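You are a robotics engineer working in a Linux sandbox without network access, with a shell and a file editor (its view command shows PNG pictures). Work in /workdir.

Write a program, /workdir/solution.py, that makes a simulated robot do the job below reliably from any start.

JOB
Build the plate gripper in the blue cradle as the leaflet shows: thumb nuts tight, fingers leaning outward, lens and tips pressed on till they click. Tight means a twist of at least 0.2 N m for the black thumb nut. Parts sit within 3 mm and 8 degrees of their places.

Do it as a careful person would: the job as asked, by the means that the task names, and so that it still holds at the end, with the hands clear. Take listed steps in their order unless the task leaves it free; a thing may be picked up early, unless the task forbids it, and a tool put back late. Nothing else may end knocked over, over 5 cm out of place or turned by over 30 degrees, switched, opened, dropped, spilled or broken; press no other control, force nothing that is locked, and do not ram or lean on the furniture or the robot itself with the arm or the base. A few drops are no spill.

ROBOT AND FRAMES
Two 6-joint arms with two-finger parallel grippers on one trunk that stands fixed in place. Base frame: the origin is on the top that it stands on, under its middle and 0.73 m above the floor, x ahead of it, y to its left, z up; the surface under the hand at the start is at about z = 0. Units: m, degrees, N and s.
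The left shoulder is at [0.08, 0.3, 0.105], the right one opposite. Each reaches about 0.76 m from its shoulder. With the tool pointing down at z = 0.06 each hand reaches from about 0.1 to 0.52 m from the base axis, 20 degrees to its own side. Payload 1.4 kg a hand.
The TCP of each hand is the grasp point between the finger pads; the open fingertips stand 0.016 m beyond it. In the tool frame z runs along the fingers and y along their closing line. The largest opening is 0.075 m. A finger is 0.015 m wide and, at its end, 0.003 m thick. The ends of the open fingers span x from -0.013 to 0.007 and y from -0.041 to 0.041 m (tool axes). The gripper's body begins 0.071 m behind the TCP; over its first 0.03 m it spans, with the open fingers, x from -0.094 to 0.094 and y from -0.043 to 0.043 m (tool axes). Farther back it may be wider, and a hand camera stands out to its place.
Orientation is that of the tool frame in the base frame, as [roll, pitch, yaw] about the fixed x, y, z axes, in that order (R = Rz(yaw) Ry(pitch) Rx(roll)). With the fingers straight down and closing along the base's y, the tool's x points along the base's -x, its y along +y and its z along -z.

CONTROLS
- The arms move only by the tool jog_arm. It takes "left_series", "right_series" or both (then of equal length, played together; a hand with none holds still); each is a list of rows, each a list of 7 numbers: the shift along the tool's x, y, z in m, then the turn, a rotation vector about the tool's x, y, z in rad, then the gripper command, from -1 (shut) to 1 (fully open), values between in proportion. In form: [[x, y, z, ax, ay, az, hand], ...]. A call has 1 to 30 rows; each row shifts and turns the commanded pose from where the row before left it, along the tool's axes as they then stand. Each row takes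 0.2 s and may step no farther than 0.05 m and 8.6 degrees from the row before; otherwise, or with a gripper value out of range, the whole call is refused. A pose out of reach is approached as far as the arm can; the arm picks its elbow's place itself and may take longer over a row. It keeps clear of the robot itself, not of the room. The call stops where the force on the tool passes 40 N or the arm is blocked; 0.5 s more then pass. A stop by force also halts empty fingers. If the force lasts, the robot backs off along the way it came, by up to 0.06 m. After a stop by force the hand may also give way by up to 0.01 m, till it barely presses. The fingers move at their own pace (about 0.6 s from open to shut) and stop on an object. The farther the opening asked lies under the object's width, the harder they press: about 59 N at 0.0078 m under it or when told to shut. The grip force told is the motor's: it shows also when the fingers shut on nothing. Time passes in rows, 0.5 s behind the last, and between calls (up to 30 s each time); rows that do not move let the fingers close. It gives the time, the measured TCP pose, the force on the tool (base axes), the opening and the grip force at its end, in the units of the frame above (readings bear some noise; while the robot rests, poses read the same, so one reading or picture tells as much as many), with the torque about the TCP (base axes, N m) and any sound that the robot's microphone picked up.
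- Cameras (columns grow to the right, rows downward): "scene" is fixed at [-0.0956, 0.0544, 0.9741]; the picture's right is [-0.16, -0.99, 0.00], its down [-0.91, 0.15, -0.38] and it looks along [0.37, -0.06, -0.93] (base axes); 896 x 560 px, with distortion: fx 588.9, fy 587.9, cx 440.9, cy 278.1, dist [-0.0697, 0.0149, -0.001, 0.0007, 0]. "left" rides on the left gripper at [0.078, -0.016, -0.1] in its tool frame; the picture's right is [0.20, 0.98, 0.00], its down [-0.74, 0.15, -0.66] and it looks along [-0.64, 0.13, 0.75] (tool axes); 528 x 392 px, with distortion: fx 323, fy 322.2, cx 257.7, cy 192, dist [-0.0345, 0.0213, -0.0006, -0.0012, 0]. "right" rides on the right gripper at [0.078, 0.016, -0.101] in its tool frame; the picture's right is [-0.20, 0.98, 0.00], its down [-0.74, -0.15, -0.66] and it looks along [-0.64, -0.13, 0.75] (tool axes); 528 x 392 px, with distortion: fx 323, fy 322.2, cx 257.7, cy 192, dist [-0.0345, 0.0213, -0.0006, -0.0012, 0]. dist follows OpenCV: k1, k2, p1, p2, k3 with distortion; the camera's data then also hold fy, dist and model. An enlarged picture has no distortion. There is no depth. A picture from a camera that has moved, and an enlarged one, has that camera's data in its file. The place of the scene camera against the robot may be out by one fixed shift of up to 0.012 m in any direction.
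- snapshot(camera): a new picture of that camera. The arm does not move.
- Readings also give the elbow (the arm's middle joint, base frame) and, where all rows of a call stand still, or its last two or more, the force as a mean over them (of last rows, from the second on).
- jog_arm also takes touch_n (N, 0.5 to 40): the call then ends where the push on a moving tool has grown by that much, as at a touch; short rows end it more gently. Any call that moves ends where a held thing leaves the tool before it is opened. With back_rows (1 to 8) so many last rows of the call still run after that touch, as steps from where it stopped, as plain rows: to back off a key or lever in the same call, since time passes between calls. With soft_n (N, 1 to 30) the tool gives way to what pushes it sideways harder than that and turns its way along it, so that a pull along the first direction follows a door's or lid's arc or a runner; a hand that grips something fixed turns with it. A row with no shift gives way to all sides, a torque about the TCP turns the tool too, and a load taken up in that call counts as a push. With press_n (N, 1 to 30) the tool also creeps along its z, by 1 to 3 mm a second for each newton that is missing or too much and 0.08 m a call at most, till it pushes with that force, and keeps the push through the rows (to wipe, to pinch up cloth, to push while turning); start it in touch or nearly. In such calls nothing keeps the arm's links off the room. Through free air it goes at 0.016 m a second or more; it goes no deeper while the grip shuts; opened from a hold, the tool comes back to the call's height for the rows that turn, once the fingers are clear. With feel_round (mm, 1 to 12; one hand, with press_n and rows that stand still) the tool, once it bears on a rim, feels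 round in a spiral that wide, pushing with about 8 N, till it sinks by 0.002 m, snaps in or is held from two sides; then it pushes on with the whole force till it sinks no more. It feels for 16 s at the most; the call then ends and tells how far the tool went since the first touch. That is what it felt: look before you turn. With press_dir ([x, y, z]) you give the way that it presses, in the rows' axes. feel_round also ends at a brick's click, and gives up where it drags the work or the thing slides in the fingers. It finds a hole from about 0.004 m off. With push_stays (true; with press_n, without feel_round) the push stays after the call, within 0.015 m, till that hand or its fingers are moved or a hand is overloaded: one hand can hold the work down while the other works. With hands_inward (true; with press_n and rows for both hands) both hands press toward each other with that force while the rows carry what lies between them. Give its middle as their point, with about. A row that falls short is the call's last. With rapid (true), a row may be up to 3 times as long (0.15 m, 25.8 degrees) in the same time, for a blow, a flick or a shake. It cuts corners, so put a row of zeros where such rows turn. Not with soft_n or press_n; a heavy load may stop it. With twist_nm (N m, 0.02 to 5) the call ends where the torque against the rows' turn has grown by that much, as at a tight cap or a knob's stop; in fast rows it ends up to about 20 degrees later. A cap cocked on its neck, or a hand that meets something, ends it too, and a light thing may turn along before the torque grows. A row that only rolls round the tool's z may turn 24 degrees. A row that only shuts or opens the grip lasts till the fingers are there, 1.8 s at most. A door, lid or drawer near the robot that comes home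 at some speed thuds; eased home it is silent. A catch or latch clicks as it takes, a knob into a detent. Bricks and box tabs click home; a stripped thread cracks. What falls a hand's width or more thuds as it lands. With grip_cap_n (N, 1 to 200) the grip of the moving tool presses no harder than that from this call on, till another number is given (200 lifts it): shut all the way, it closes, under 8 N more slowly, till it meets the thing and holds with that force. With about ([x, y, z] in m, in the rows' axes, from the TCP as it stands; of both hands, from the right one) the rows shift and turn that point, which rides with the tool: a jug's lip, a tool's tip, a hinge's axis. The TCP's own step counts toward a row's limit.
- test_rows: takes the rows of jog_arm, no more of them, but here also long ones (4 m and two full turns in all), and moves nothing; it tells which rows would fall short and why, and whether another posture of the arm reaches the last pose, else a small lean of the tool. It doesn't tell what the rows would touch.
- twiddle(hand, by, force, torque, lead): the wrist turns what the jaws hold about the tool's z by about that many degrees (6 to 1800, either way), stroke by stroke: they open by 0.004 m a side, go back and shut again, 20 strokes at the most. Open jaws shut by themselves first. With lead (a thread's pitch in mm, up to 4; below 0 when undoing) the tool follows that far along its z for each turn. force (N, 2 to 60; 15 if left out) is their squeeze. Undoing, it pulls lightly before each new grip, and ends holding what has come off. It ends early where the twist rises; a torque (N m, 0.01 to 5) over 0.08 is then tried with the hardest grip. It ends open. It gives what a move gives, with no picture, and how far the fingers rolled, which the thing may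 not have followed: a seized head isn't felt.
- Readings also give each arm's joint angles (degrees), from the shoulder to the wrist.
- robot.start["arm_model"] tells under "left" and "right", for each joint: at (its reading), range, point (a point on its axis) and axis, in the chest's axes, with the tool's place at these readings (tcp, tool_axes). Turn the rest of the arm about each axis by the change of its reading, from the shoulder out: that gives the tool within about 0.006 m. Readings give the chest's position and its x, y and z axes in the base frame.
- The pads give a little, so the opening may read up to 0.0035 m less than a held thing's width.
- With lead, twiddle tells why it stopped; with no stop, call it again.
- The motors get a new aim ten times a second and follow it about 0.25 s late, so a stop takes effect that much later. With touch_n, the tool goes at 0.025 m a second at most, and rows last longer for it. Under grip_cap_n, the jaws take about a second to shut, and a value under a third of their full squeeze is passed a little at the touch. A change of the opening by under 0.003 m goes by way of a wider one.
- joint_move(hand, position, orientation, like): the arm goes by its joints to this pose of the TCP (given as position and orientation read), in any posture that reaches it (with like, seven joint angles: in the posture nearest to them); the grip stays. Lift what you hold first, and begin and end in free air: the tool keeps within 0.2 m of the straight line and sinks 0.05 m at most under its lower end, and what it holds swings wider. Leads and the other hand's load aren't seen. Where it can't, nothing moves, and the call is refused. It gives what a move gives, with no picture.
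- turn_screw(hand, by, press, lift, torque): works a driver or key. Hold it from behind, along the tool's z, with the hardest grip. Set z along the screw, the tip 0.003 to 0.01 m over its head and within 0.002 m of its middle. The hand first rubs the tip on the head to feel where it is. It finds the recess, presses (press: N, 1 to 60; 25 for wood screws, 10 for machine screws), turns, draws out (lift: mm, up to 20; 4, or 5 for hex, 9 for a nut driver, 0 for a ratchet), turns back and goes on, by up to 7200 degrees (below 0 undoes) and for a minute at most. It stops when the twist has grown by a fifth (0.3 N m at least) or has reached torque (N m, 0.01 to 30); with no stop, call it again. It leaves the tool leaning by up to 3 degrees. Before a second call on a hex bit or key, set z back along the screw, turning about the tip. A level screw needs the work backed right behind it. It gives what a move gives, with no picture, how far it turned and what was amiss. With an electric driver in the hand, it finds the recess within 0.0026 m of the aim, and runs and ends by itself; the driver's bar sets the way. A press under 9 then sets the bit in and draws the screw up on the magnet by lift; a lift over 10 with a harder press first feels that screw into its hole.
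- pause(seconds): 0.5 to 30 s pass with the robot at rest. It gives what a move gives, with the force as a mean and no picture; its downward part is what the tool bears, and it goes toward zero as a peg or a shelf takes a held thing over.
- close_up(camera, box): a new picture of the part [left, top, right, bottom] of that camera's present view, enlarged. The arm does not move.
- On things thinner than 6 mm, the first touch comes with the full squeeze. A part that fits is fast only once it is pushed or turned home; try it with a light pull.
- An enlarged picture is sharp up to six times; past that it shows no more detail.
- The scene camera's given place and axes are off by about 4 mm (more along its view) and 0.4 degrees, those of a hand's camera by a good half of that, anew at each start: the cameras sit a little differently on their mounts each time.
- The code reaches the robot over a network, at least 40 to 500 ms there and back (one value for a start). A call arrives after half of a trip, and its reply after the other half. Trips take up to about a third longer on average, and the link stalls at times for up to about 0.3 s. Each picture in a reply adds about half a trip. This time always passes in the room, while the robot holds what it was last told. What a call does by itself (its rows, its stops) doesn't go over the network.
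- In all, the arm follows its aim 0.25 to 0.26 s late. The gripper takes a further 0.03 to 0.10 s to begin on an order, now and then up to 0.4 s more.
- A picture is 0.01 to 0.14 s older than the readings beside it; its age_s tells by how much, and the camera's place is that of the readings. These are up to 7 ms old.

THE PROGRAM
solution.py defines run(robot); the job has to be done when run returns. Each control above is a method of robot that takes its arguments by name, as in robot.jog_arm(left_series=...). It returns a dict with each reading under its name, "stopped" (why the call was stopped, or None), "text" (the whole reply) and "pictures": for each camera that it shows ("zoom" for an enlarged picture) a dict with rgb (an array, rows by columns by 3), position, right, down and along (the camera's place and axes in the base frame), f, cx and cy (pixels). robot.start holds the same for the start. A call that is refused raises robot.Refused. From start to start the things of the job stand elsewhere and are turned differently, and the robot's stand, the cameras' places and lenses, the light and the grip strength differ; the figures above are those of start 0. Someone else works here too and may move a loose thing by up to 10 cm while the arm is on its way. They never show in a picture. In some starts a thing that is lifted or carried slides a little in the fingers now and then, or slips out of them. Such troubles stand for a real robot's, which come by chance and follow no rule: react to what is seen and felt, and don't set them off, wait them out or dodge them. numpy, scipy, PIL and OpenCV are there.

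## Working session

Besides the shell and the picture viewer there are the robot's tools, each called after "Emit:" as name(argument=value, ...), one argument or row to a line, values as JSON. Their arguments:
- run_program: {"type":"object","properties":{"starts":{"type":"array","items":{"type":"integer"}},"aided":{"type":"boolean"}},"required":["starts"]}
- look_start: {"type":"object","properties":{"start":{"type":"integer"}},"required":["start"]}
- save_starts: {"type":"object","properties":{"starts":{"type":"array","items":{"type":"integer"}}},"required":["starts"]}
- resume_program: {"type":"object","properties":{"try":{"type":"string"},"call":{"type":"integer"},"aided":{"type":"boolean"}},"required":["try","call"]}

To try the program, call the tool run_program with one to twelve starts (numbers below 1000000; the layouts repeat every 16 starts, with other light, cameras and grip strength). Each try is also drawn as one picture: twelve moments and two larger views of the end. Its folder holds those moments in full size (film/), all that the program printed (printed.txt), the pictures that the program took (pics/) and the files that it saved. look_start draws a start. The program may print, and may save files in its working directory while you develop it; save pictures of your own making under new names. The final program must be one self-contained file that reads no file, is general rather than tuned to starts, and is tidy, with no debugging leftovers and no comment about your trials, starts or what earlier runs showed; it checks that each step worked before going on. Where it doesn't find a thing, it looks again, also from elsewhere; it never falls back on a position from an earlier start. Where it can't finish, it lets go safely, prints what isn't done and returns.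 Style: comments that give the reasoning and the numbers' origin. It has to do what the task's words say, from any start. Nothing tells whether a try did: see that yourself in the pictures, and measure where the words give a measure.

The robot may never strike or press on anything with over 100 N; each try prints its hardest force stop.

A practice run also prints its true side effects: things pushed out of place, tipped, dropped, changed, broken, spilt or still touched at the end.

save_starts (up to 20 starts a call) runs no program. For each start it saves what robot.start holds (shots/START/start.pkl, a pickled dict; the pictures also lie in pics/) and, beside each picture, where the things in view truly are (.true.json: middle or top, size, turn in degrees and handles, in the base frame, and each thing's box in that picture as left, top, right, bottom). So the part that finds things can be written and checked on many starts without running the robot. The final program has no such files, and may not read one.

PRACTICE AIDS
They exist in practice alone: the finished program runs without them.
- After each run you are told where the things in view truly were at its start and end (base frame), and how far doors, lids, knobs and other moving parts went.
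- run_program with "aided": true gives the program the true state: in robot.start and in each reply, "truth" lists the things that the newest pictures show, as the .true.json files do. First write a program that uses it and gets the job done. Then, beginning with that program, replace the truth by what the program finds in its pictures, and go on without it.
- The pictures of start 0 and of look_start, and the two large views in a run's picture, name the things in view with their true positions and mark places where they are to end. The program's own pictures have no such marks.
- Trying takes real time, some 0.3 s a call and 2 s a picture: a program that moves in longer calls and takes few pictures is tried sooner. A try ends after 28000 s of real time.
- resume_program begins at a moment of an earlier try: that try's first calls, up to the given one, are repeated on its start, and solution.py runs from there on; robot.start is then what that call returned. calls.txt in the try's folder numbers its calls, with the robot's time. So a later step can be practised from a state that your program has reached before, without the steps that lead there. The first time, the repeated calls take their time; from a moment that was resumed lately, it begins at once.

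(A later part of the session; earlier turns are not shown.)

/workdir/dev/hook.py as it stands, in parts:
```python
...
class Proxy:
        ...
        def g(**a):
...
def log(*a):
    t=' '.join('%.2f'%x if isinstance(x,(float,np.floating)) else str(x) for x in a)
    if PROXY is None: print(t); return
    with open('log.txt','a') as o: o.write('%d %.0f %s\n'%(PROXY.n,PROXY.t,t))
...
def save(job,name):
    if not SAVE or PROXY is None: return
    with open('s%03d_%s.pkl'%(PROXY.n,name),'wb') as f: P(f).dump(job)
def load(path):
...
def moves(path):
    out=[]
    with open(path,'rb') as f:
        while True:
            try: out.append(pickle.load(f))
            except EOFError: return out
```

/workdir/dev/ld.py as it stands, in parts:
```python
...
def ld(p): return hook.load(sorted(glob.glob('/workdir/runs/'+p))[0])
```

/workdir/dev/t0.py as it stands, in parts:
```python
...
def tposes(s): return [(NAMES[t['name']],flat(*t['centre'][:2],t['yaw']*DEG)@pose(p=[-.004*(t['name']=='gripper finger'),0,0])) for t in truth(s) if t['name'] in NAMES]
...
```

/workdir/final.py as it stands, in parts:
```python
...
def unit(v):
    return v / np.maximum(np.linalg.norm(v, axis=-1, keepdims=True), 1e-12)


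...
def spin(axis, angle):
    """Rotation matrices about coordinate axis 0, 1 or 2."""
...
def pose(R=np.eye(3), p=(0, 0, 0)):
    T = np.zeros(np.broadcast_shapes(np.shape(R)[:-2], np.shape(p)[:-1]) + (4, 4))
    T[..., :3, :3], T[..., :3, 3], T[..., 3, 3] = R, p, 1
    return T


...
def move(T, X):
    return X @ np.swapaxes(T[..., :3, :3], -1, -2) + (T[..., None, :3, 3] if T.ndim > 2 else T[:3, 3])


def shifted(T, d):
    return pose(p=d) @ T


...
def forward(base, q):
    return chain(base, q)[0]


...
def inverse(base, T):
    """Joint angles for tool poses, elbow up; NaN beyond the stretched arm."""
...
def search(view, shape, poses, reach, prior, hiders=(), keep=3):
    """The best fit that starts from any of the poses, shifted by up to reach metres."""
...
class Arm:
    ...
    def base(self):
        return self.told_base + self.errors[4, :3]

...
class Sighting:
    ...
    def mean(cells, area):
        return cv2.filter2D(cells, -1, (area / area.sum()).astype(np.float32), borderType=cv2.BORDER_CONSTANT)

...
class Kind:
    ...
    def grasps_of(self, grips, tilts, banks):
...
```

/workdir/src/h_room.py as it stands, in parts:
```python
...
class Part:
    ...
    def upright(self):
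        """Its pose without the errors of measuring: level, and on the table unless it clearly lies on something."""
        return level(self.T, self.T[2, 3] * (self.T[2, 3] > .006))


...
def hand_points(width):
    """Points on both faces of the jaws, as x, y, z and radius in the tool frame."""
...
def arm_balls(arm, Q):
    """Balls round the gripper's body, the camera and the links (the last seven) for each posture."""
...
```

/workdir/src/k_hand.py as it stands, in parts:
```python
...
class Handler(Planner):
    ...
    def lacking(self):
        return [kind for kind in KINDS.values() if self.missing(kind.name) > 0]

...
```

```bash
cd /workdir; cat dev/ev.py; python dev/ev.py 032 | cut -c1-170 | head -90
```

```text
import sys,re,glob
for f in sorted(glob.glob('/workdir/runs/%s*/log.txt'%sys.argv[1]),key=lambda f:int(re.search(r'start(\d+)',f).group(1))):
    print('==',f.split('/')[3]); kind=''; last=None
    for l in open(f):
        l=l.strip(); w=l.split()
        if len(w)<3: continue
        if w[2]=='plan':
            kind=w[3]
            if 'False' in l or float(w[-3])>1.5: print(l[:100])
        elif w[2]=='load':
            v=[float(x) for x in re.search(r'\[(.*?)\]',l).group(1).split()]
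            if max(map(abs,v[:3]))>1.5 or max(map(abs,v[3:]))>2: print(kind,l)
        elif w[2]=='locate':
            v=[float(x) for x in re.search(r'\[(.*?)\]',l).group(1).split()]
            if max(map(abs,v[:2]))>12 or float(w[-1])<.42: print(l)
        elif re.search(r'TROUB|STOPPED|HEARD|gone|hunt|recover|Error|RIM|NEWK|found',l) and 'torque grew' not in l and 'HEARD snap' not in l and w[2:]!=last: print(l[:130])
        last=w[2:]
== 032_start4
63 138 hunt ['disc', 'lens'] [ 0.14 -0.24  0.  ]
65 174 gone tip [ 0.03 -0.12  0.  ] 0.04 0.00
66 174 hunt ['disc', 'tip'] [ 0.03 -0.12  0.  ]
69 183 hunt ['disc'] [-0.08 -0.08  0.  ]
72 190 hunt ['disc'] [-0.01 -0.29  0.  ]
79 217 hunt ['disc'] [-0.04  0.05  0.  ]
82 232 gone finger [ 0.11 -0.15 -0.  ] 0.12 1.00
82 232 gone tip [ 0.03 -0.12 -0.  ] 0.13 0.00
83 232 hunt ['disc', 'finger', 'tip'] [ 0.03 -0.12  0.  ]
88 251 hunt ['disc'] [ 0.11 -0.15 -0.  ]
93 268 hunt ['disc'] [-0.02 -0.21  0.  ]
99 286 hunt ['disc'] [-0.02 -0.3   0.  ]
105 306 hunt ['disc'] [ 0.12 -0.29  0.  ]
108 316 hunt ['disc'] [0.05 0.07 0.  ]
112 331 hunt ['disc'] [-0.04 -0.01  0.  ]
117 352 hunt ['disc'] [ 0.29 -0.07  0.  ]
motor 134 399 load [-0.39 -1.33 -2.99 -3.02  0.59 -0.55] 0.65 0.68
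150 421 hunt ['disc'] [ 0.18 -0.36  0.  ]
154 432 hunt ['disc'] [-0.   -0.37  0.  ]
159 446 hunt ['disc'] [0.13 0.14 0.  ]
200 532 hunt ['disc'] [0.12 0.05 0.  ]
203 539 hunt ['disc'] [-0.04 -0.    0.  ]
207 554 hunt ['disc'] [ 0.1  -0.05  0.  ]
210 568 gone nut [-0.    0.17  0.  ] 0.22 1.00
211 568 hunt ['nut'] [ 0.03 -0.12  0.  ]
214 574 hunt ['nut'] [ 0.11 -0.15 -0.  ]
219 593 hunt ['nut'] [-0.    0.17  0.  ]
222 605 plan disc left (0, 1.8, 32, 0, -20, 150) False 1.44 46.00 39.00
225 621 plan disc left (0, 1.8, 32, 0, -26, 150) False 2.17 46.00 39.00
226 631 NEWKEYS {'left hand out of reach, approached as far as the arm can': "row 2 (row 2: the arm would meet the robot's body; s
226 631 TROUBLE the arm fell short
228 633 plan disc left (0, 1.8, 32, 0, -26, 150) False 3.67 46.00 39.00
304 785 NEWKEYS {'stopped in row 10 (left hand)': 'the held thing left the tool; the commanded pose is now the measured one'}
304 785 STOPPED stopped in row 10 (left hand): the held thing left the tool; the commanded pose is now the measured one
304 785 TROUBLE stopped in row 10 (left hand): the held thing left the tool; the commanded pose is now the measured one
304 785 recover: lost slider [0.34 0.1  0.09]
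306 786 hunt ['slider'] [0.34 0.1  0.  ]
507 1228 NEWKEYS {'right hand out of reach, approached as far as the arm can': "row 1 (row 1: the arm would meet the robot's body;
507 1228 TROUBLE the arm fell short
671 1595 NEWKEYS {'heard': 'snap'}
709 1664 TROUBLE the arm fell short
== 032_start11
64 171 hunt ['finger'] [ 0.48 -0.17  0.03]
491 1285 NEWKEYS {'heard': 'snap'}
523 1355 plan finger right (14, 54.5, 7.9, 0, 0, 30) False 2.57 21.90 14.90
== 032_start12
500 1129 NEWKEYS {'heard': 'snap'}
507 1137 plan finger left (14, 54.5, 7.9, 0, -12, 15) False 3.21 21.90 14.90
511 1162 gone finger [ 0.51  0.17 -0.  ] 0.11 0.19
511 1162 hunt ['finger'] [ 0.51  0.17 -0.  ]
514 1168 hunt ['finger'] [0.67 0.18 0.03]
517 1175 hunt ['finger'] [0.58 0.19 0.03]
549 1256 hunt ['finger'] [ 0.64 -0.2   0.03]
551 1264 plan finger right (14, 54.5, 7.9, 0, 8, 45) False 2.28 21.90 14.90
== 032_start13
62 142 hunt ['finger', 'tip'] [ 0.5  -0.15  0.03]
65 177 hunt ['tip'] [ 0.16 -0.33  0.  ]
68 186 hunt ['tip'] [ 0.73 -0.14  0.  ]
174 393 plan slider right (9, 9.5, 14, 0, 16, 90) False 0.71 28.00 21.00
500 1134 plan lens right (0, 2.5, 22, 0, 32, 0) True 2.16 36.00 29.00
528 1191 NEWKEYS {'heard': 'snap'}
560 1248 plan finger right (0, 5, 24, 0, 40, 180) False 3.90 38.00 31.00
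650 1436 TROUBLE neither hand can bring the finger tip to its place
== 032_start14
61 147 hunt ['finger'] [ 0.56 -0.43  0.03]
64 182 hunt ['finger'] [ 0.45 -0.41  0.03]
67 189 hunt ['finger'] [ 0.45 -0.45  0.03]
70 196 hunt ['finger'] [ 0.48 -0.12  0.03]
73 203 hunt ['finger'] [ 0.42 -0.09  0.03]
76 211 hunt ['finger'] [ 0.58 -0.01  0.03]
79 218 hunt ['finger'] [ 0.34 -0.18  0.03]
82 226 hunt ['finger'] [ 0.23 -0.28  0.03]
85 234 hunt ['finger'] [ 0.34 -0.11  0.03]
88 242 hunt ['finger'] [ 0.38 -0.28  0.03]
91 251 hunt ['finger'] [ 0.45 -0.28  0.03]
94 260 hunt ['finger'] [ 0.48 -0.07  0.03]
97 272 hunt ['finger'] [0.44 0.05 0.03]
127 337 hunt ['finger'] [ 0.43 -0.03  0.03]
132 354 hunt ['finger'] [ 0.59 -0.38  0.03]
137 373 hunt ['finger'] [0.39 0.02 0.03]
166 438 hunt ['finger'] [ 0.48 -0.22  0.03]
169 444 hunt ['finger'] [ 0.42 -0.14  0.03]
172 452 hunt ['finger'] [0.45 0.26 0.03]
208 535 hunt ['finger'] [-0.04  0.03  0.03]
212 548 hunt ['finger'] [ 0.16 -0.21  0.03]
241 614 plan slider right (9, 9.5, 14, 0, 40, 90) True 3.47 28.00 21.00
552 1336 TROUBLE the lamp lens does not lie in the jaws as it should
579 1387 NEWKEYS {'heard': 'snap'}
619 1466 NEWKEYS {'right hand out of reach, approached as far as the arm can': "row 8 (row 8: the arm would meet the robot's body;
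```

```bash
cd /workdir; python dev/ev.py 032 | cut -c1-150 | tail -n +91 | grep -v "heard"; for s in 4 14; do grep -h "out of reach" runs/032_start$s/replies.txt | python -c "
import sys,json
for l in sys.stdin:
    n,k,r=json.loads(l); h='left' if any('left hand out' in x for x in r) else 'right'
    print(n,h,r[h+'_joint angles'],r[h+'_position'],[v[:90] for x,v in r.items() if 'out of reach' in x])
"; done
```

```text
619 1466 TROUBLE the arm fell short
621 1470 plan finger right (7, 25, 13.9, 0, 8, 0) True 2.92 27.90 20.90
625 1477 TROUBLE the arm fell short
627 1481 plan finger right (7, 25, 13.9, 0, 8, 0) True 4.55 27.90 20.90
631 1490 TROUBLE the arm fell short
633 1494 plan finger right (14, 54.5, 7.9, 0, 8, 45) False 2.08 21.90 14.90
== 032_start15
494 1157 plan finger right (0, 5, 24, 0, 0, 180) False 0.47 38.00 31.00
497 1172 plan finger right (0, 5, 24, 0, 0, 180) False 0.48 38.00 31.00
== 032_start16
63 170 hunt ['lens'] [ 0.16 -0.32  0.  ]
lens 541 1354 load [-0.62 -0.18  0.32 -0.91  2.87 -0.29] 0.65 0.76
555 1384 plan finger left (0, 5, 24, 0, 32, 180) True 2.41 38.00 31.00
== 032_start17
61 144 hunt ['nut'] [0.15 0.23 0.  ]
housing 104 264 load [ 0.24  0.3  -6.31  0.66 -0.36 -0.08] 0.66 0.65
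419 999 locate nut [-0.6   1.24 -0.03  0.06 -0.01  0.  ] 0.41
436 1042 locate nut [ 0.6  -0.81 -0.09 -0.07 -0.2  -0.  ] 0.41
446 1066 locate nut [-0.51  0.06 -0.08 -0.16  0.11  0.  ] 0.41
490 1148 plan finger left (0, 5, 24, 0, 24, 0) False 1.10 38.00 31.00
== 032_start19
61 157 hunt ['cover'] [ 0.55 -0.49  0.01]
138 360 gone slider [ 0.29 -0.23  0.  ] 0.06 0.00
138 360 plan slider right (9, 9.5, 16, 0, 40, 180) False 3.33 30.00 23.00
203 501 plan cover right (0, 8.5, 22, 0, 32, 75) True 2.14 36.00 29.00
559 1344 plan finger right (7, 25, 13.9, 0, 24, 180) True 2.98 18.90 20.90
581 1392 plan finger right (14, 54.5, 7.9, 0, 48, 45) False 7.03 21.90 14.90
== 032_start21
61 138 hunt ['finger'] [ 0.48 -0.16  0.03]
64 173 hunt ['finger'] [ 0.45 -0.02  0.03]
67 180 hunt ['finger'] [ 0.34 -0.1   0.03]
70 186 hunt ['finger'] [ 0.42 -0.14  0.03]
73 193 hunt ['finger'] [ 0.34 -0.21  0.03]
76 199 hunt ['finger'] [0.62 0.04 0.03]
79 207 hunt ['finger'] [0.46 0.01 0.03]
83 219 hunt ['finger'] [0.56 0.05 0.03]
86 226 hunt ['finger'] [ 0.4  -0.24  0.03]
89 234 hunt ['finger'] [ 0.42 -0.2   0.03]
92 243 hunt ['finger'] [ 0.21 -0.15  0.03]
95 250 hunt ['finger'] [ 0.48 -0.21  0.03]
98 259 hunt ['finger'] [ 0.17 -0.15  0.03]
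100 270 plan motor left (0, 19, 28, 0, 24, 0) True 1.53 42.00 35.00
168 408 plan disc left (0, 1.8, 32, 0, 24, 75) True 2.19 46.00 39.00
194 459 TROUBLE the jaws came down on something beside the crank disc
195 462 plan disc left (0, 1.8, 32, 0, 24, 75) True 3.61 46.00 39.00
lens 560 1284 load [-0.02  0.05  0.54 -0.08 -2.5  -0.37] 0.60 0.68
226 left [-17.5, -14.3, 0.0, 139.5, 72.6, 84.3, 17.2] [0.142, 0.2948, 0.0547] ["row 2 (row 2: the arm would meet the robot's body; short by 0.006 m and 2.0 degrees)"]
228 left [-17.5, -15.6, 0.0, 136.2, 77.2, 84.3, 17.1] [0.1427, 0.2954, 0.0723] ["row 5 (row 5: the arm would meet the robot's body; short by 0.004 m and 0.0 degrees)"]
507 right [92.4, 43.7, 0.0, 62.5, 72.8, 87.7, 106.2] [-0.0081, 0.1682, 0.0467] ["row 1 (row 1: the arm would meet the robot's body; short by 0.004 m and 0.0 degrees)"]
509 right [92.2, 43.8, 0.0, 56.2, 79.1, 87.5, 106.1] [-0.007, 0.1681, 0.0742] ['row 7 (row 7: the arm would meet the other arm; short by 0.005 m and 0.0 degrees)']
709 right [73.4, -26.6, 0.0, 145.5, 57.6, 103.3, 75.4] [0.0995, -0.1562, 0.0292] ["row 14 (row 14: the arm would meet the robot's body; short by 0.005 m and 0.0 degrees)"]
619 right [-2.8, -21.0, 0.0, 137.2, 58.3, 89.5, -25.0] [0.214, -0.3247, 0.0538] ["row 8 (row 8: the arm would meet the robot's body; short by 0.005 m and 0.0 degrees)"]
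625 right [-3.3, -21.4, 0.0, 136.2, 59.7, 89.5, -24.8] [0.213, -0.3257, 0.0595] ["row 8 (row 8: the arm would meet the robot's body; short by 0.005 m and 0.0 degrees)"]
631 right [-2.9, -21.7, 0.0, 136.6, 59.5, 89.6, -24.8] [0.2127, -0.325, 0.0584] ["row 8 (row 8: the arm would meet the robot's body; short by 0.005 m and 0.0 degrees)"]
```

```bash
cd /workdir/dev; cat ld.py; ls ../runs/032_start13/*.pkl | tail -3; cat > q13.py <<'E'
from ld import *
job=ld('032_start13/s650*'); arm=job.arms[1]; print(arm.errors[0]/DEG,arm.errors[2]/DEG,arm.base)
part=[p for p in job.parts if not p.seat][0]; kind=part.kind; print(part.T[:3,3],part.score,np.linalg.norm(part.T[:2,3]-arm.base[:2]))
for z in (9,12):
  for bank in (-45,-40,-30,-20,0,20,30,40,45):
    row=[]
    for tilt in (48,52,56,60,64,68,72):
        gr=kind.grasps_of([(0,z,17,np.arange(-60,61,5),0,True)],[tilt],(bank,))
        tools=pose(p=part.upright[:3,3])@np.array([g.G for g in gr])
        R=tools[:,:3,:3]; w=tools[:,:3,3]-R@TOOL-arm.base
        q1=np.arctan2(w[:,1],w[:,0]); R=spin(2,-q1)@R; pitch=np.arctan2(R[:,0,2],R[:,2,2])%(2*np.pi)
        r=np.hypot(w[:,0],w[:,1])-.02-.074*np.sin(pitch); zz=w[:,2]-.105-.074*np.cos(pitch)
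        spare=.26403+np.linalg.norm(FOREARM)-np.hypot(r,zz); i=spare.argmax()
        q=inverse(arm.base,shifted(tools[i],-.1*unit(np.r_[w[i,:2],0])))
        b,rad,n=arm_balls(arm,q[None]); low=b[0,:n,2]-rad[:n]; fl=move(tools[i],hand_points(.024)[:,:3])[:,2].min()
        row.append('%4.0f/%3.0f/%3.0f/%3.0f'%(spare[i]*1e3,low[:-1].min()*1e3,low[-1]*1e3,fl*1e3))
    print(z,'%3d'%bank,' '.join(row))
for h,a in (('left',[-17.5,-14.3,139.5,72.6,-5.7,17.2]),('right',[73.4,-26.6,145.5,57.6,13.3,75.4]),('right',[-2.8,-21,137.2,58.3,-.5,-25])):
    pass
import json
for s,ns in ((4,(226,228,507,709)),(14,(619,625))):
    M=[m for m in hook.moves('/workdir/runs/032_start%d/moves.pkl'%s) if m['n'] in ns]
    for m in M:
        a=job.arms[m['h']=='right']; Q=m['path']; balls,radii,n=arm_balls(a,Q)
        D=np.linalg.norm(balls[:,:n,None]-balls[:,None,-5:],axis=3)-radii[:n,None]-radii[None,-5:]
        print(s,m['n'],(Q[-1]/DEG).round(),(D.min((1,2))*1e3).round()[-10:],np.unravel_index(D[-1].argmin(),D[-1].shape))
E
python q13.py
```

```text
import sys,glob,pickle,time; sys.path[:0]=['/workdir/src','/workdir/dev']
from l_build import *
import hook
def ld(p): return hook.load(sorted(glob.glob('/workdir/runs/'+p))[0])
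../runs/032_start13/s650_trouble.pkl
../runs/032_start13/s651_recovered.pkl
../runs/032_start13/s651_trouble.pkl
[-0.33 -0.32 -0.09 -2.8   0.18 -3.98] [ 0.    1.11 -0.15  1.93 -2.99 -0.  ] [ 0.05 -0.3   0.  ]
[ 0.76 -0.14 -0.  ] 0.5769535478103017 0.7243009729003744
9 -45  -29/ 49/ 27/  2  -15/ 43/ 17/  2   -1/ 37/  8/  1   12/ 31/ -2/  1   24/ 24/-12/  0   34/ 15/-21/ -0   43/  7/-31/ -0
9 -40  -32/ 51/ 24/  3  -17/ 45/ 14/  2   -3/ 39/  4/  2   10/ 30/ -5/  1   22/ 22/-15/  1   32/ 13/-25/  1   41/  4/-35/  0
9 -30  -37/ 51/ 19/  4  -22/ 43/ 10/  3   -8/ 35/ -0/  3    6/ 26/-10/  3   18/ 17/-20/  3   29/  9/-30/  2   39/ -0/-40/  2
9 -20  -41/ 49/ 17/  5  -26/ 41/  7/  5  -11/ 32/ -3/  5    3/ 23/-13/  5   15/ 14/-24/  5   27/  5/-34/  4   37/ -4/-44/  4
9   0  -44/ 47/ 17/  9  -29/ 38/  7/  9  -14/ 30/ -3/  9   -0/ 21/-13/  9   13/ 12/-23/  9   24/  3/-33/  9   35/ -6/-43/  9
9  20  -41/ 49/ 25/  5  -26/ 41/ 15/  5  -11/ 32/  5/  5    3/ 23/ -4/  5   15/ 14/-14/  5   27/  5/-24/  4   37/ -4/-34/  4
9  30  -37/ 51/ 31/  4  -22/ 43/ 22/  3   -8/ 35/ 12/  3    6/ 26/  3/  3   18/ 17/ -7/  3   29/  9/-16/  2   39/ -0/-26/  2
9  40  -32/ 51/ 38/  3  -17/ 45/ 30/  2   -3/ 39/ 21/  2   10/ 30/ 12/  1   22/ 22/  2/  1   32/ 13/ -7/  1   42/  4/-16/  0
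9  45  -29/ 49/ 43/  2  -15/ 43/ 34/  2   -1/ 37/ 25/  1   12/ 31/ 17/  1   24/ 24/  8/  0   34/ 15/ -1/ -0   43/  7/-11/ -0
12 -45  -30/ 52/ 30/  5  -15/ 46/ 20/  5   -1/ 40/ 11/  4   12/ 34/  1/  4   23/ 27/ -9/  3   34/ 18/-18/  3   43/ 10/-28/  3
12 -40  -33/ 54/ 27/  6  -18/ 48/ 17/  5   -4/ 42/  7/  5    9/ 33/ -2/  4   21/ 25/-12/  4   32/ 16/-22/  4   41/  7/-32/  3
12 -30  -38/ 54/ 22/  7  -23/ 46/ 13/  6   -8/ 38/  3/  6    5/ 29/ -7/  6   18/ 20/-17/  6   29/ 12/-27/  5   39/  3/-37/  5
12 -20  -42/ 52/ 20/  8  -26/ 44/ 10/  8  -12/ 35/ -0/  8    2/ 26/-10/  8   15/ 17/-21/  8   26/  8/-31/  7   36/ -1/-41/  7
12   0  -45/ 50/ 20/ 12  -29/ 41/ 10/ 12  -14/ 33/ -0/ 12   -0/ 24/-10/ 12   12/ 15/-20/ 12   24/  6/-30/ 12   34/ -3/-40/ 12
12  20  -42/ 52/ 28/  8  -26/ 44/ 18/  8  -11/ 35/  8/  8    2/ 26/ -1/  8   15/ 17/-11/  8   26/  8/-21/  7   36/ -1/-31/  7
12  30  -38/ 54/ 34/  7  -23/ 46/ 25/  6   -8/ 38/ 15/  6    5/ 29/  6/  6   18/ 20/ -4/  6   29/ 12/-13/  5   39/  3/-23/  5
12  40  -33/ 54/ 41/  6  -18/ 48/ 33/  5   -4/ 42/ 24/  5    9/ 33/ 15/  4   21/ 25/  5/  4   32/ 16/ -4/  4   41/  7/-13/  3
12  45  -30/ 52/ 46/  5  -15/ 46/ 37/  5   -1/ 40/ 28/  4   12/ 34/ 20/  4   23/ 27/ 11/  3   34/ 18/  2/  3   43/ 10/ -8/  3
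4 226 [ 19. -10. 140.  73.   7. -15.] [17. 15. 11.  9.  9.  9.  9. 10.] (np.int64(13), np.int64(2))
4 228 [ 18. -17. 132.  83.   6. -17.] [19. 21. 24. 27. 27. 27. 27. 27. 27. 27.] (np.int64(13), np.int64(1))
4 507 [ 92.  43.  62.  72.  -2. 106.] [221. 223. 223. 223. 222.] (np.int64(10), np.int64(0))
4 709 [ 73. -27. 147.  56.  13.  76.] [35. 33. 32. 31. 31. 30. 30. 30. 30. 32.] (np.int64(6), np.int64(3))
14 619 [ -3. -21. 139.  56.  -1. -25.] [21. 21. 17. 14. 11.  8.  6.  6.  6.  9.] (np.int64(13), np.int64(3))
14 625 [ -3. -21. 139.  56.  -0. -25.] [20. 19. 15. 12.  9.  6.  3.  3.  3.  8.] (np.int64(13), np.int64(3))
```

```bash
cd /workdir/dev; python - <<'E'
import cv2,glob,numpy as np
fs=['032_start4/ov/065_gone','032_start4/ov/082_gone','032_start4/ov/210_gone','032_start12/ov/511_gone','032_start14/ov/552_hand','032_start21/ov/1[89]?_locate']
ims=[cv2.resize(cv2.imread(sorted(glob.glob('/workdir/runs/'+f+'*'))[0]),(528,392),interpolation=cv2.INTER_AREA) for f in fs]
cv2.imwrite('/workdir/pics/m0.png',np.vstack([np.hstack(ims[:3]),np.hstack(ims[3:])]))
E
cd ..; grep -E "^(54[5-9]|55[0-2]) " runs/032_start14/log.txt | grep -v trim | cut -c1-140; grep -E "^(17[0-9]|18[0-9]|19[0-4]) " runs/032_start21/log.txt | cut -c1-140 | (head -5; echo ...; tail -7)
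```

```text
547 1327 locate lens [-1.33  0.41  2.57 -0.   -0.08  0.  ] 0.75
550 1335 at grasp [ 0.29  0.18 -0.78  0.03  0.31 -0.16] [-1.1  0.4 -1.4]
551 1336 gripped 21.10 22.00 59.80
552 1336 in hand [0. 0. 0. 0. 0. 0.] 0.00
552 1336 TROUBLE the lamp lens does not lie in the jaws as it should
172 423 locate disc [-4.1   2.36 -4.03  0.08  0.79  0.53] 0.70
173 426     trim [ 1.05  0.16 -0.25  0.01 -0.32  0.02] [ 0.    0.    0.   -0.54 -0.33  0.  ]
174 428     trim [-0.14  0.11 -1.87 -0.03  0.13  0.01] [0.   0.78 0.   0.19 0.   0.  ]
175 430     trim [ 0.74 -0.1   4.48 -0.31 -1.13  0.03] [ 0.   -1.4  -1.09 -0.76  0.    0.18]
176 431     trim [-0.23  0.17 -2.38  0.    0.09  0.13] [ 0.    1.    0.    0.21  0.   -0.1 ]
...
```

View /workdir/pics/m0.png

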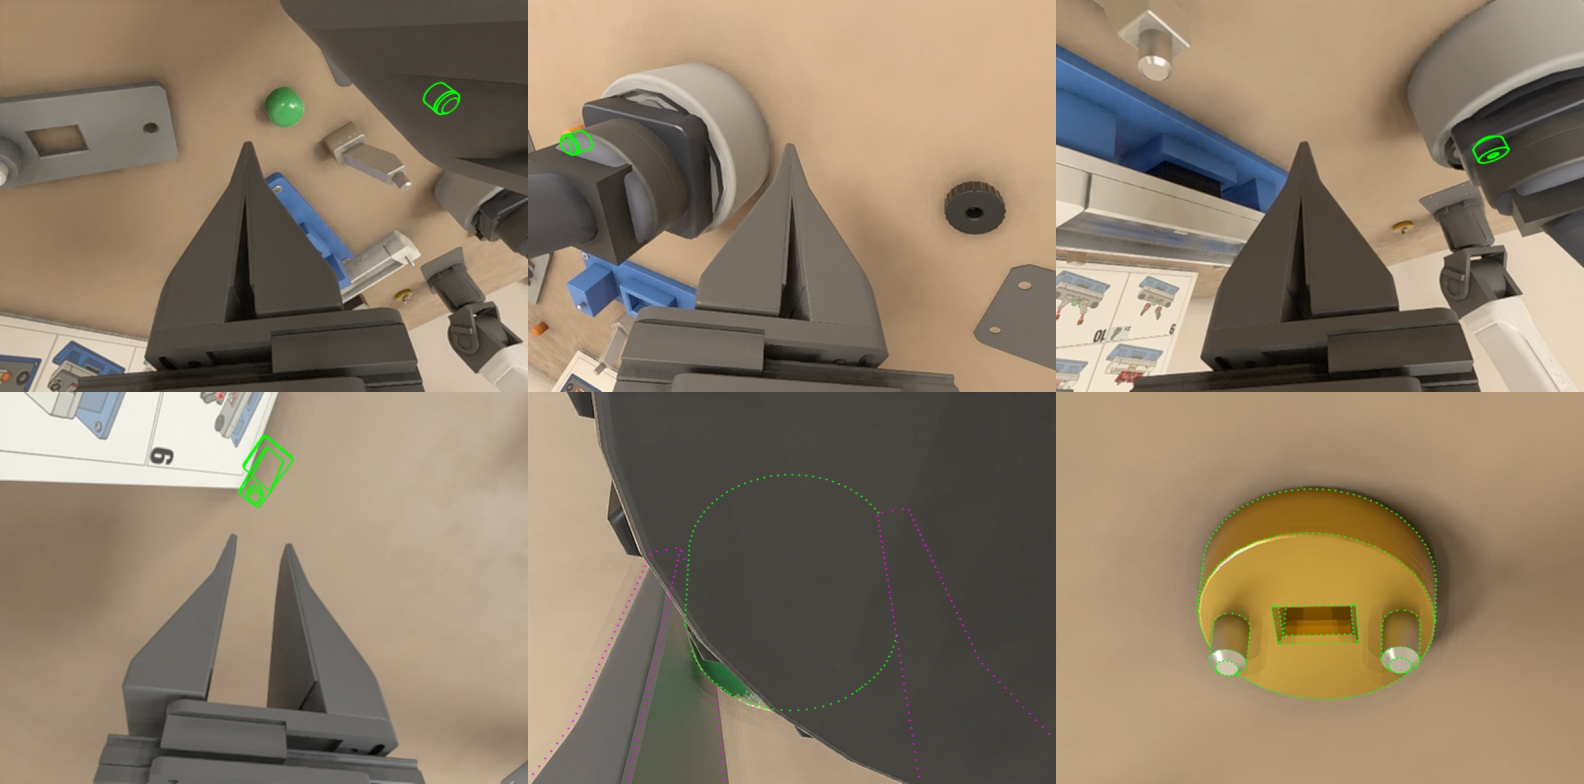

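```bash
cd /workdir/dev; grep -E "^(18[5-9]|19[0-4]) " ../runs/032_start21/log.txt | cut -c1-130 | tail -11; cat > q5.py <<'E'
from ld import *
from t0 import tposes
import re
for f in sorted(glob.glob('/workdir/runs/03[02]_start*/s*_survey.pkl')):
    s=int(re.search(r'start(\d+)',f).group(1)); job=hook.load(f); tp=tposes(s%16); out=[]
    for p in job.parts:
        d=min([np.linalg.norm(p.T[:2,3]-T[:2,3]) for n,T in tp if n==p.kind.name],default=-1)
        if p.score<.52 or d>.025: out.append('%s %.2f d%.0f'%(p.kind.name,p.score,d*1e3))
    print(s,out,'lack',[k.name for k in job.lacking()])
E
python q5.py
```

```text
185 446     trim [ 1.46 -0.29  6.18 -0.33 -0.91  0.06] [ 0.    0.   -1.13 -0.33  0.    0.  ]
186 447     trim [ -0.99   0.58 -11.24   0.41   0.94   0.07] [ 0.    0.    2.02 -0.23 -0.19 -0.11]
187 448     trim [-0.7   0.47 -9.68  0.49  1.2  -0.11] [ 0.    0.    1.7   0.   -0.17  0.  ]
188 450     trim [-0.76  0.53 -9.66  0.57  1.24 -0.1 ] [ 0.    0.    1.7   0.   -0.21  0.  ]
189 452     trim [-0.41  0.47 -8.71  0.68  1.34 -0.12] [ 0.    0.    1.51  0.   -0.28 -0.14]
190 453     trim [-0.33  0.49 -8.71  0.73  1.29 -0.12] [ 0.    0.    1.51  0.   -0.33 -0.1 ]
191 455     trim [-0.41  0.52 -8.6   0.74  1.17 -0.23] [ 0.    0.    1.5   0.   -0.33  0.  ]
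192 456     trim [-0.41  0.54 -8.72  0.74  1.17 -0.17] [ 0.    0.    1.52  0.   -0.34  0.  ]
193 458     trim [-0.3   0.53 -8.75  0.75  1.05 -0.19] [ 0.    0.    1.54 -0.14 -0.37  0.  ]
194 459 at grasp [ 2.8  -2.49  7.8  -0.93 -1.87  0.44] [-4.   1.1  5.9]
194 459 TROUBLE the jaws came down on something beside the crank disc
10 ['slider 0.57 d274', 'tip 0.49 d1'] lack ['finger']
2 ['slider 0.50 d2', 'disc 0.43 d12', 'tip 0.52 d3'] lack ['finger']
3 ['slider 0.50 d1', 'tip 0.42 d4', 'finger 0.45 d2'] lack ['cover', 'finger', 'tip']
4 [] lack ['disc', 'lens']
6 ['slider 0.62 d472', 'finger 0.49 d7'] lack []
7 ['tip 0.50 d427', 'finger 0.47 d6'] lack []
8 ['tip 0.49 d9', 'tip 0.44 d7', 'finger 0.48 d5', 'finger 0.47 d4'] lack []
9 ['disc 0.47 d2', 'tip 0.50 d364', 'finger 0.50 d7', 'finger 0.47 d5'] lack []
11 [] lack ['finger']
12 ['slider 0.48 d7', 'tip 0.51 d214', 'finger 0.51 d1', 'finger 0.46 d424'] lack []
13 ['slider 0.52 d6', 'disc 0.51 d4', 'tip 0.44 d1', 'finger 0.42 d5'] lack ['finger', 'tip']
14 ['tip 0.51 d3', 'tip 0.51 d4'] lack ['finger']
15 ['tip 0.51 d1', 'tip 0.49 d2'] lack []
16 ['nut 0.48 d2', 'finger 0.51 d1'] lack ['lens']
17 ['tip 0.45 d2', 'finger 0.48 d2'] lack ['nut']
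19 ['tip 0.44 d2', 'tip 0.42 d3', 'finger 0.48 d2', 'finger 0.42 d3'] lack ['cover']
21 [] lack ['finger']
4 [] lack ['disc', 'lens']
```

```bash
cd /workdir/dev; python - <<'E'
from ld import *
for m in hook.moves('/workdir/runs/032_start21/moves.pkl'):
    if 173<=m['n']<=194:
        P=m['path']/DEG; T=forward(BASES['left'],m['read'])
        print(m['n'],'cmd',P[-2,1:4].round(2),'rest',P[-1,1:4].round(2),'read',(m['read']/DEG)[1:4].round(2),(T[:3,3]*1e3).round(1),m['force'])
E
```

```text
173 cmd [61.18 28.74 73.81] rest [62.46 27.8  74.05] read [61.47 29.19 73.38] [574.3 119.9  49. ] [-0.9  0.6  0. ]
174 cmd [62.46 27.8  73.27] rest [62.46 27.8  73.42] read [61.82 27.26 73.69] [578.7 119.3  55.3] [-3.8  0.9  0.1]
175 cmd [64.16 27.8  74.74] rest [62.96 27.8  74.42] read [65.3  25.93 76.36] [568.3 122.1  28.2] [ 4.3 -0.8 -0.2]
176 cmd [63.04 23.51 75.85] rest [63.97 24.34 75.92] read [62.96 24.47 75.25] [579.7 118.8  57.8] [-1.6 -0.4 -0.5]
177 cmd [64.98 24.34 75.77] rest [64.14 24.34 75.75] read [65.91 23.74 75.28] [578.8 119.1  34.2] [ 3.8 -1.   1. ]
178 cmd [63.84 24.34 76.32] rest [64.49 24.34 76.02] read [65.24 25.27 76.13] [571.2 121.2  32.1] [ 4.3 -1.2  0.5]
179 cmd [62.25 24.34 75.61] rest [63.54 24.34 75.61] read [63.27 24.93 75.68] [576.3 119.9  52.2] [ 1.1 -1.4  0.7]
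180 cmd [64.36 24.34 75.24] rest [63.62 24.34 75.58] read [63.76 26.11 74.97] [575.2 120.2  42.3] [ 2.8 -0.1 -0.4]
181 cmd [62.33 24.34 74.93] rest [63.07 24.34 74.9 ] read [61.85 28.17 73.27] [577.7 119.6  50.7] [ 4.8 -1.7  0.7]
182 cmd [59.68 36.09 68.32] rest [60.29 35.28 68.21] read [61.19 33.93 69.72] [574.3 120.6  30.1] [ 1.2 -0.5  0.2]
183 cmd [60.29 35.82 67.97] rest [60.29 33.71 69.16] read [59.73 34.44 68.39] [579.6 118.8  42.1] [-3.5  1.  -1.5]
184 cmd [60.29 38.23 66.79] rest [60.29 36.59 67.51] read [59.93 35.26 68.16] [577.5 119.3  36.1] [-4.3  1.1 -0.8]
185 cmd [60.29 38.42 66.4 ] rest [60.29 36.22 67.68] read [59.78 37.92 67.43] [571.4 121.4  24.3] [-0.7 -0.5  0.3]
186 cmd [60.29 35.64 66.13] rest [60.29 36.52 67.41] read [59.36 35.67 66.92] [581.7 117.9  40.4] [ 5.2 -0.9  5.1]
187 cmd [60.29 38.16 65.89] rest [60.29 37.41 66.86] read [58.24 38.02 65.36] [581.  118.3  39.7] [ 0.9 -0.8  5.6]
188 cmd [60.29 39.86 66.86] rest [60.29 39.53 66.86] read [58.28 38.09 65.33] [580.7 118.2  39. ] [ 3.2 -1.5  6.1]
189 cmd [60.29 41.47 66.86] rest [60.29 39.46 66.86] read [57.49 39.68 64.39] [579.8 118.4  38.7] [-3.3  0.8  4.4]
190 cmd [60.29 42.98 66.86] rest [60.29 41.1  66.86] read [57.42 39.94 64.34] [579.1 118.4  38.1] [-4.7  0.8  3.6]
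191 cmd [60.29 43.39 66.86] rest [60.29 41.25 66.86] read [57.66 39.48 64.57] [579.4 118.3  38. ] [-3.6  1.1  4. ]
192 cmd [60.29 42.92 66.86] rest [60.29 40.78 66.86] read [57.73 39.34 64.69] [579.4 118.2  38.1] [-0.7 -0.2  7.7]
193 cmd [60.29 42.79 66.86] rest [60.29 40.65 66.86] read [57.69 39.39 64.74] [579.  118.3  38.1] [-5.1  1.5  4.5]
194 cmd [60.29 42.86 65.12] rest [60.29 40.73 64.82] read [57.56 39.7  64.34] [579.6 118.   38.1] [-4.   1.1  5.9]
```

```bash
cd /workdir/dev; cat > q6.py <<'E'
from ld import *
import re
rows=[]
for d in sorted(glob.glob('/workdir/runs/03[02]_start*')):
    M={m['n']:m for m in hook.moves(d+'/moves.pkl')}; ns=sorted(M); s=int(d.split('start')[1])
    for l in open(d+'/log.txt'):
        if ' trim ' in l:
            n=int(l.split()[0]); way,step=[np.array(x.split(),float) for x in re.findall(r'\[(.*?)\]',l)]
            if n+1 not in M or not step.any(): continue
            a=M[max(k for k in ns if k<=n)]; b=M[n+1]
            if a['h']!=b['h']: continue
            r=np.linalg.norm((forward(BASES[b['h']],b['read'])[:2,3]-BASES[b['h']][:2]))
            rows.append(np.r_[s,r,step,(b['read']-a['read'])/DEG,(b['path'][1]-b['path'][0])/DEG,b['read'][2]/DEG])
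R=np.array(rows); np.save('trims.npy',R)
for lo,hi in ((0,.25),(.25,.35),(.35,.42),(.42,.5),(.5,.56),(.56,.7)):
    X=R[(R[:,1]>lo)&(R[:,1]<=hi)]; out='r %.2f n=%4d starts %2d'%(hi,len(X),len(set(X[:,0])))
    for j in (1,2):
        m=X[:,2+j]!=0; e=(X[:,8+j]-X[:,2+j])*np.where(m,np.sign(X[:,2+j]),1)
        out+=' | j%d n=%3d mean %5.2f sd %.2f p95 %.2f; idle sd %.2f'%(j+1,m.sum(),e[m].mean(),e[m].std(),np.percentile(e[m],95),e[~m].std())
    print(out)
X=R[R[:,1]>.42]
for s in sorted(set(X[:,0])):
    Y=X[X[:,0]==s]; print(int(s),len(Y),'r %.2f'%Y[:,1].mean(),(Y[:,9:11]-Y[:,3:5]).std(0),end='; ')
E
python q6.py
```

```text
r 0.25 n= 196 starts 15 | j2 n=115 mean  0.11 sd 0.26 p95 0.52; idle sd 0.08 | j3 n= 44 mean -0.12 sd 0.28 p95 0.30; idle sd 0.05
r 0.35 n= 930 starts 17 | j2 n=453 mean -0.02 sd 0.24 p95 0.40; idle sd 0.06 | j3 n=136 mean -0.04 sd 0.35 p95 0.47; idle sd 0.07
r 0.42 n= 617 starts 17 | j2 n=200 mean -0.05 sd 0.26 p95 0.39; idle sd 0.05 | j3 n=145 mean  0.08 sd 0.33 p95 0.59; idle sd 0.09
r 0.50 n= 397 starts 17 | j2 n= 86 mean -0.08 sd 0.32 p95 0.47; idle sd 0.07 | j3 n=198 mean  0.06 sd 0.42 p95 0.75; idle sd 0.22
r 0.56 n=  99 starts 10 | j2 n= 21 mean  0.31 sd 0.91 p95 1.95; idle sd 0.26 | j3 n= 53 mean -0.21 sd 0.76 p95 0.82; idle sd 1.11
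r 0.70 n=  53 starts  5 | j2 n=  7 mean -0.08 sd 0.20 p95 0.14; idle sd 0.08 | j3 n= 14 mean -0.24 sd 0.24 p95 0.09; idle sd 0.23
2 28 r 0.45 [0.23 0.12]; 3 87 r 0.47 [0.14 0.34]; 4 12 r 0.45 [0.36 0.14]; 6 22 r 0.48 [0.1  0.32]; 7 35 r 0.47 [0.09 0.47]; 8 34 r 0.49 [0.2  0.43]; 9 10 r 0.45 [0.27 0.15]; 10 30 r 0.46 [0.21 0.38]; 11 22 r 0.45 [0.15 0.27]; 12 11 r 0.46 [0.07 0.34]; 13 41 r 0.52 [0.15 0.43]; 14 11 r 0.52 [0.15 0.21]; 15 7 r 0.48 [0.15 0.19]; 16 51 r 0.48 [0.29 0.94]; 17 17 r 0.45 [0.16 0.26]; 19 81 r 0.47 [0.15 0.3 ]; 21 50 r 0.53 [0.62 0.88]; 
```

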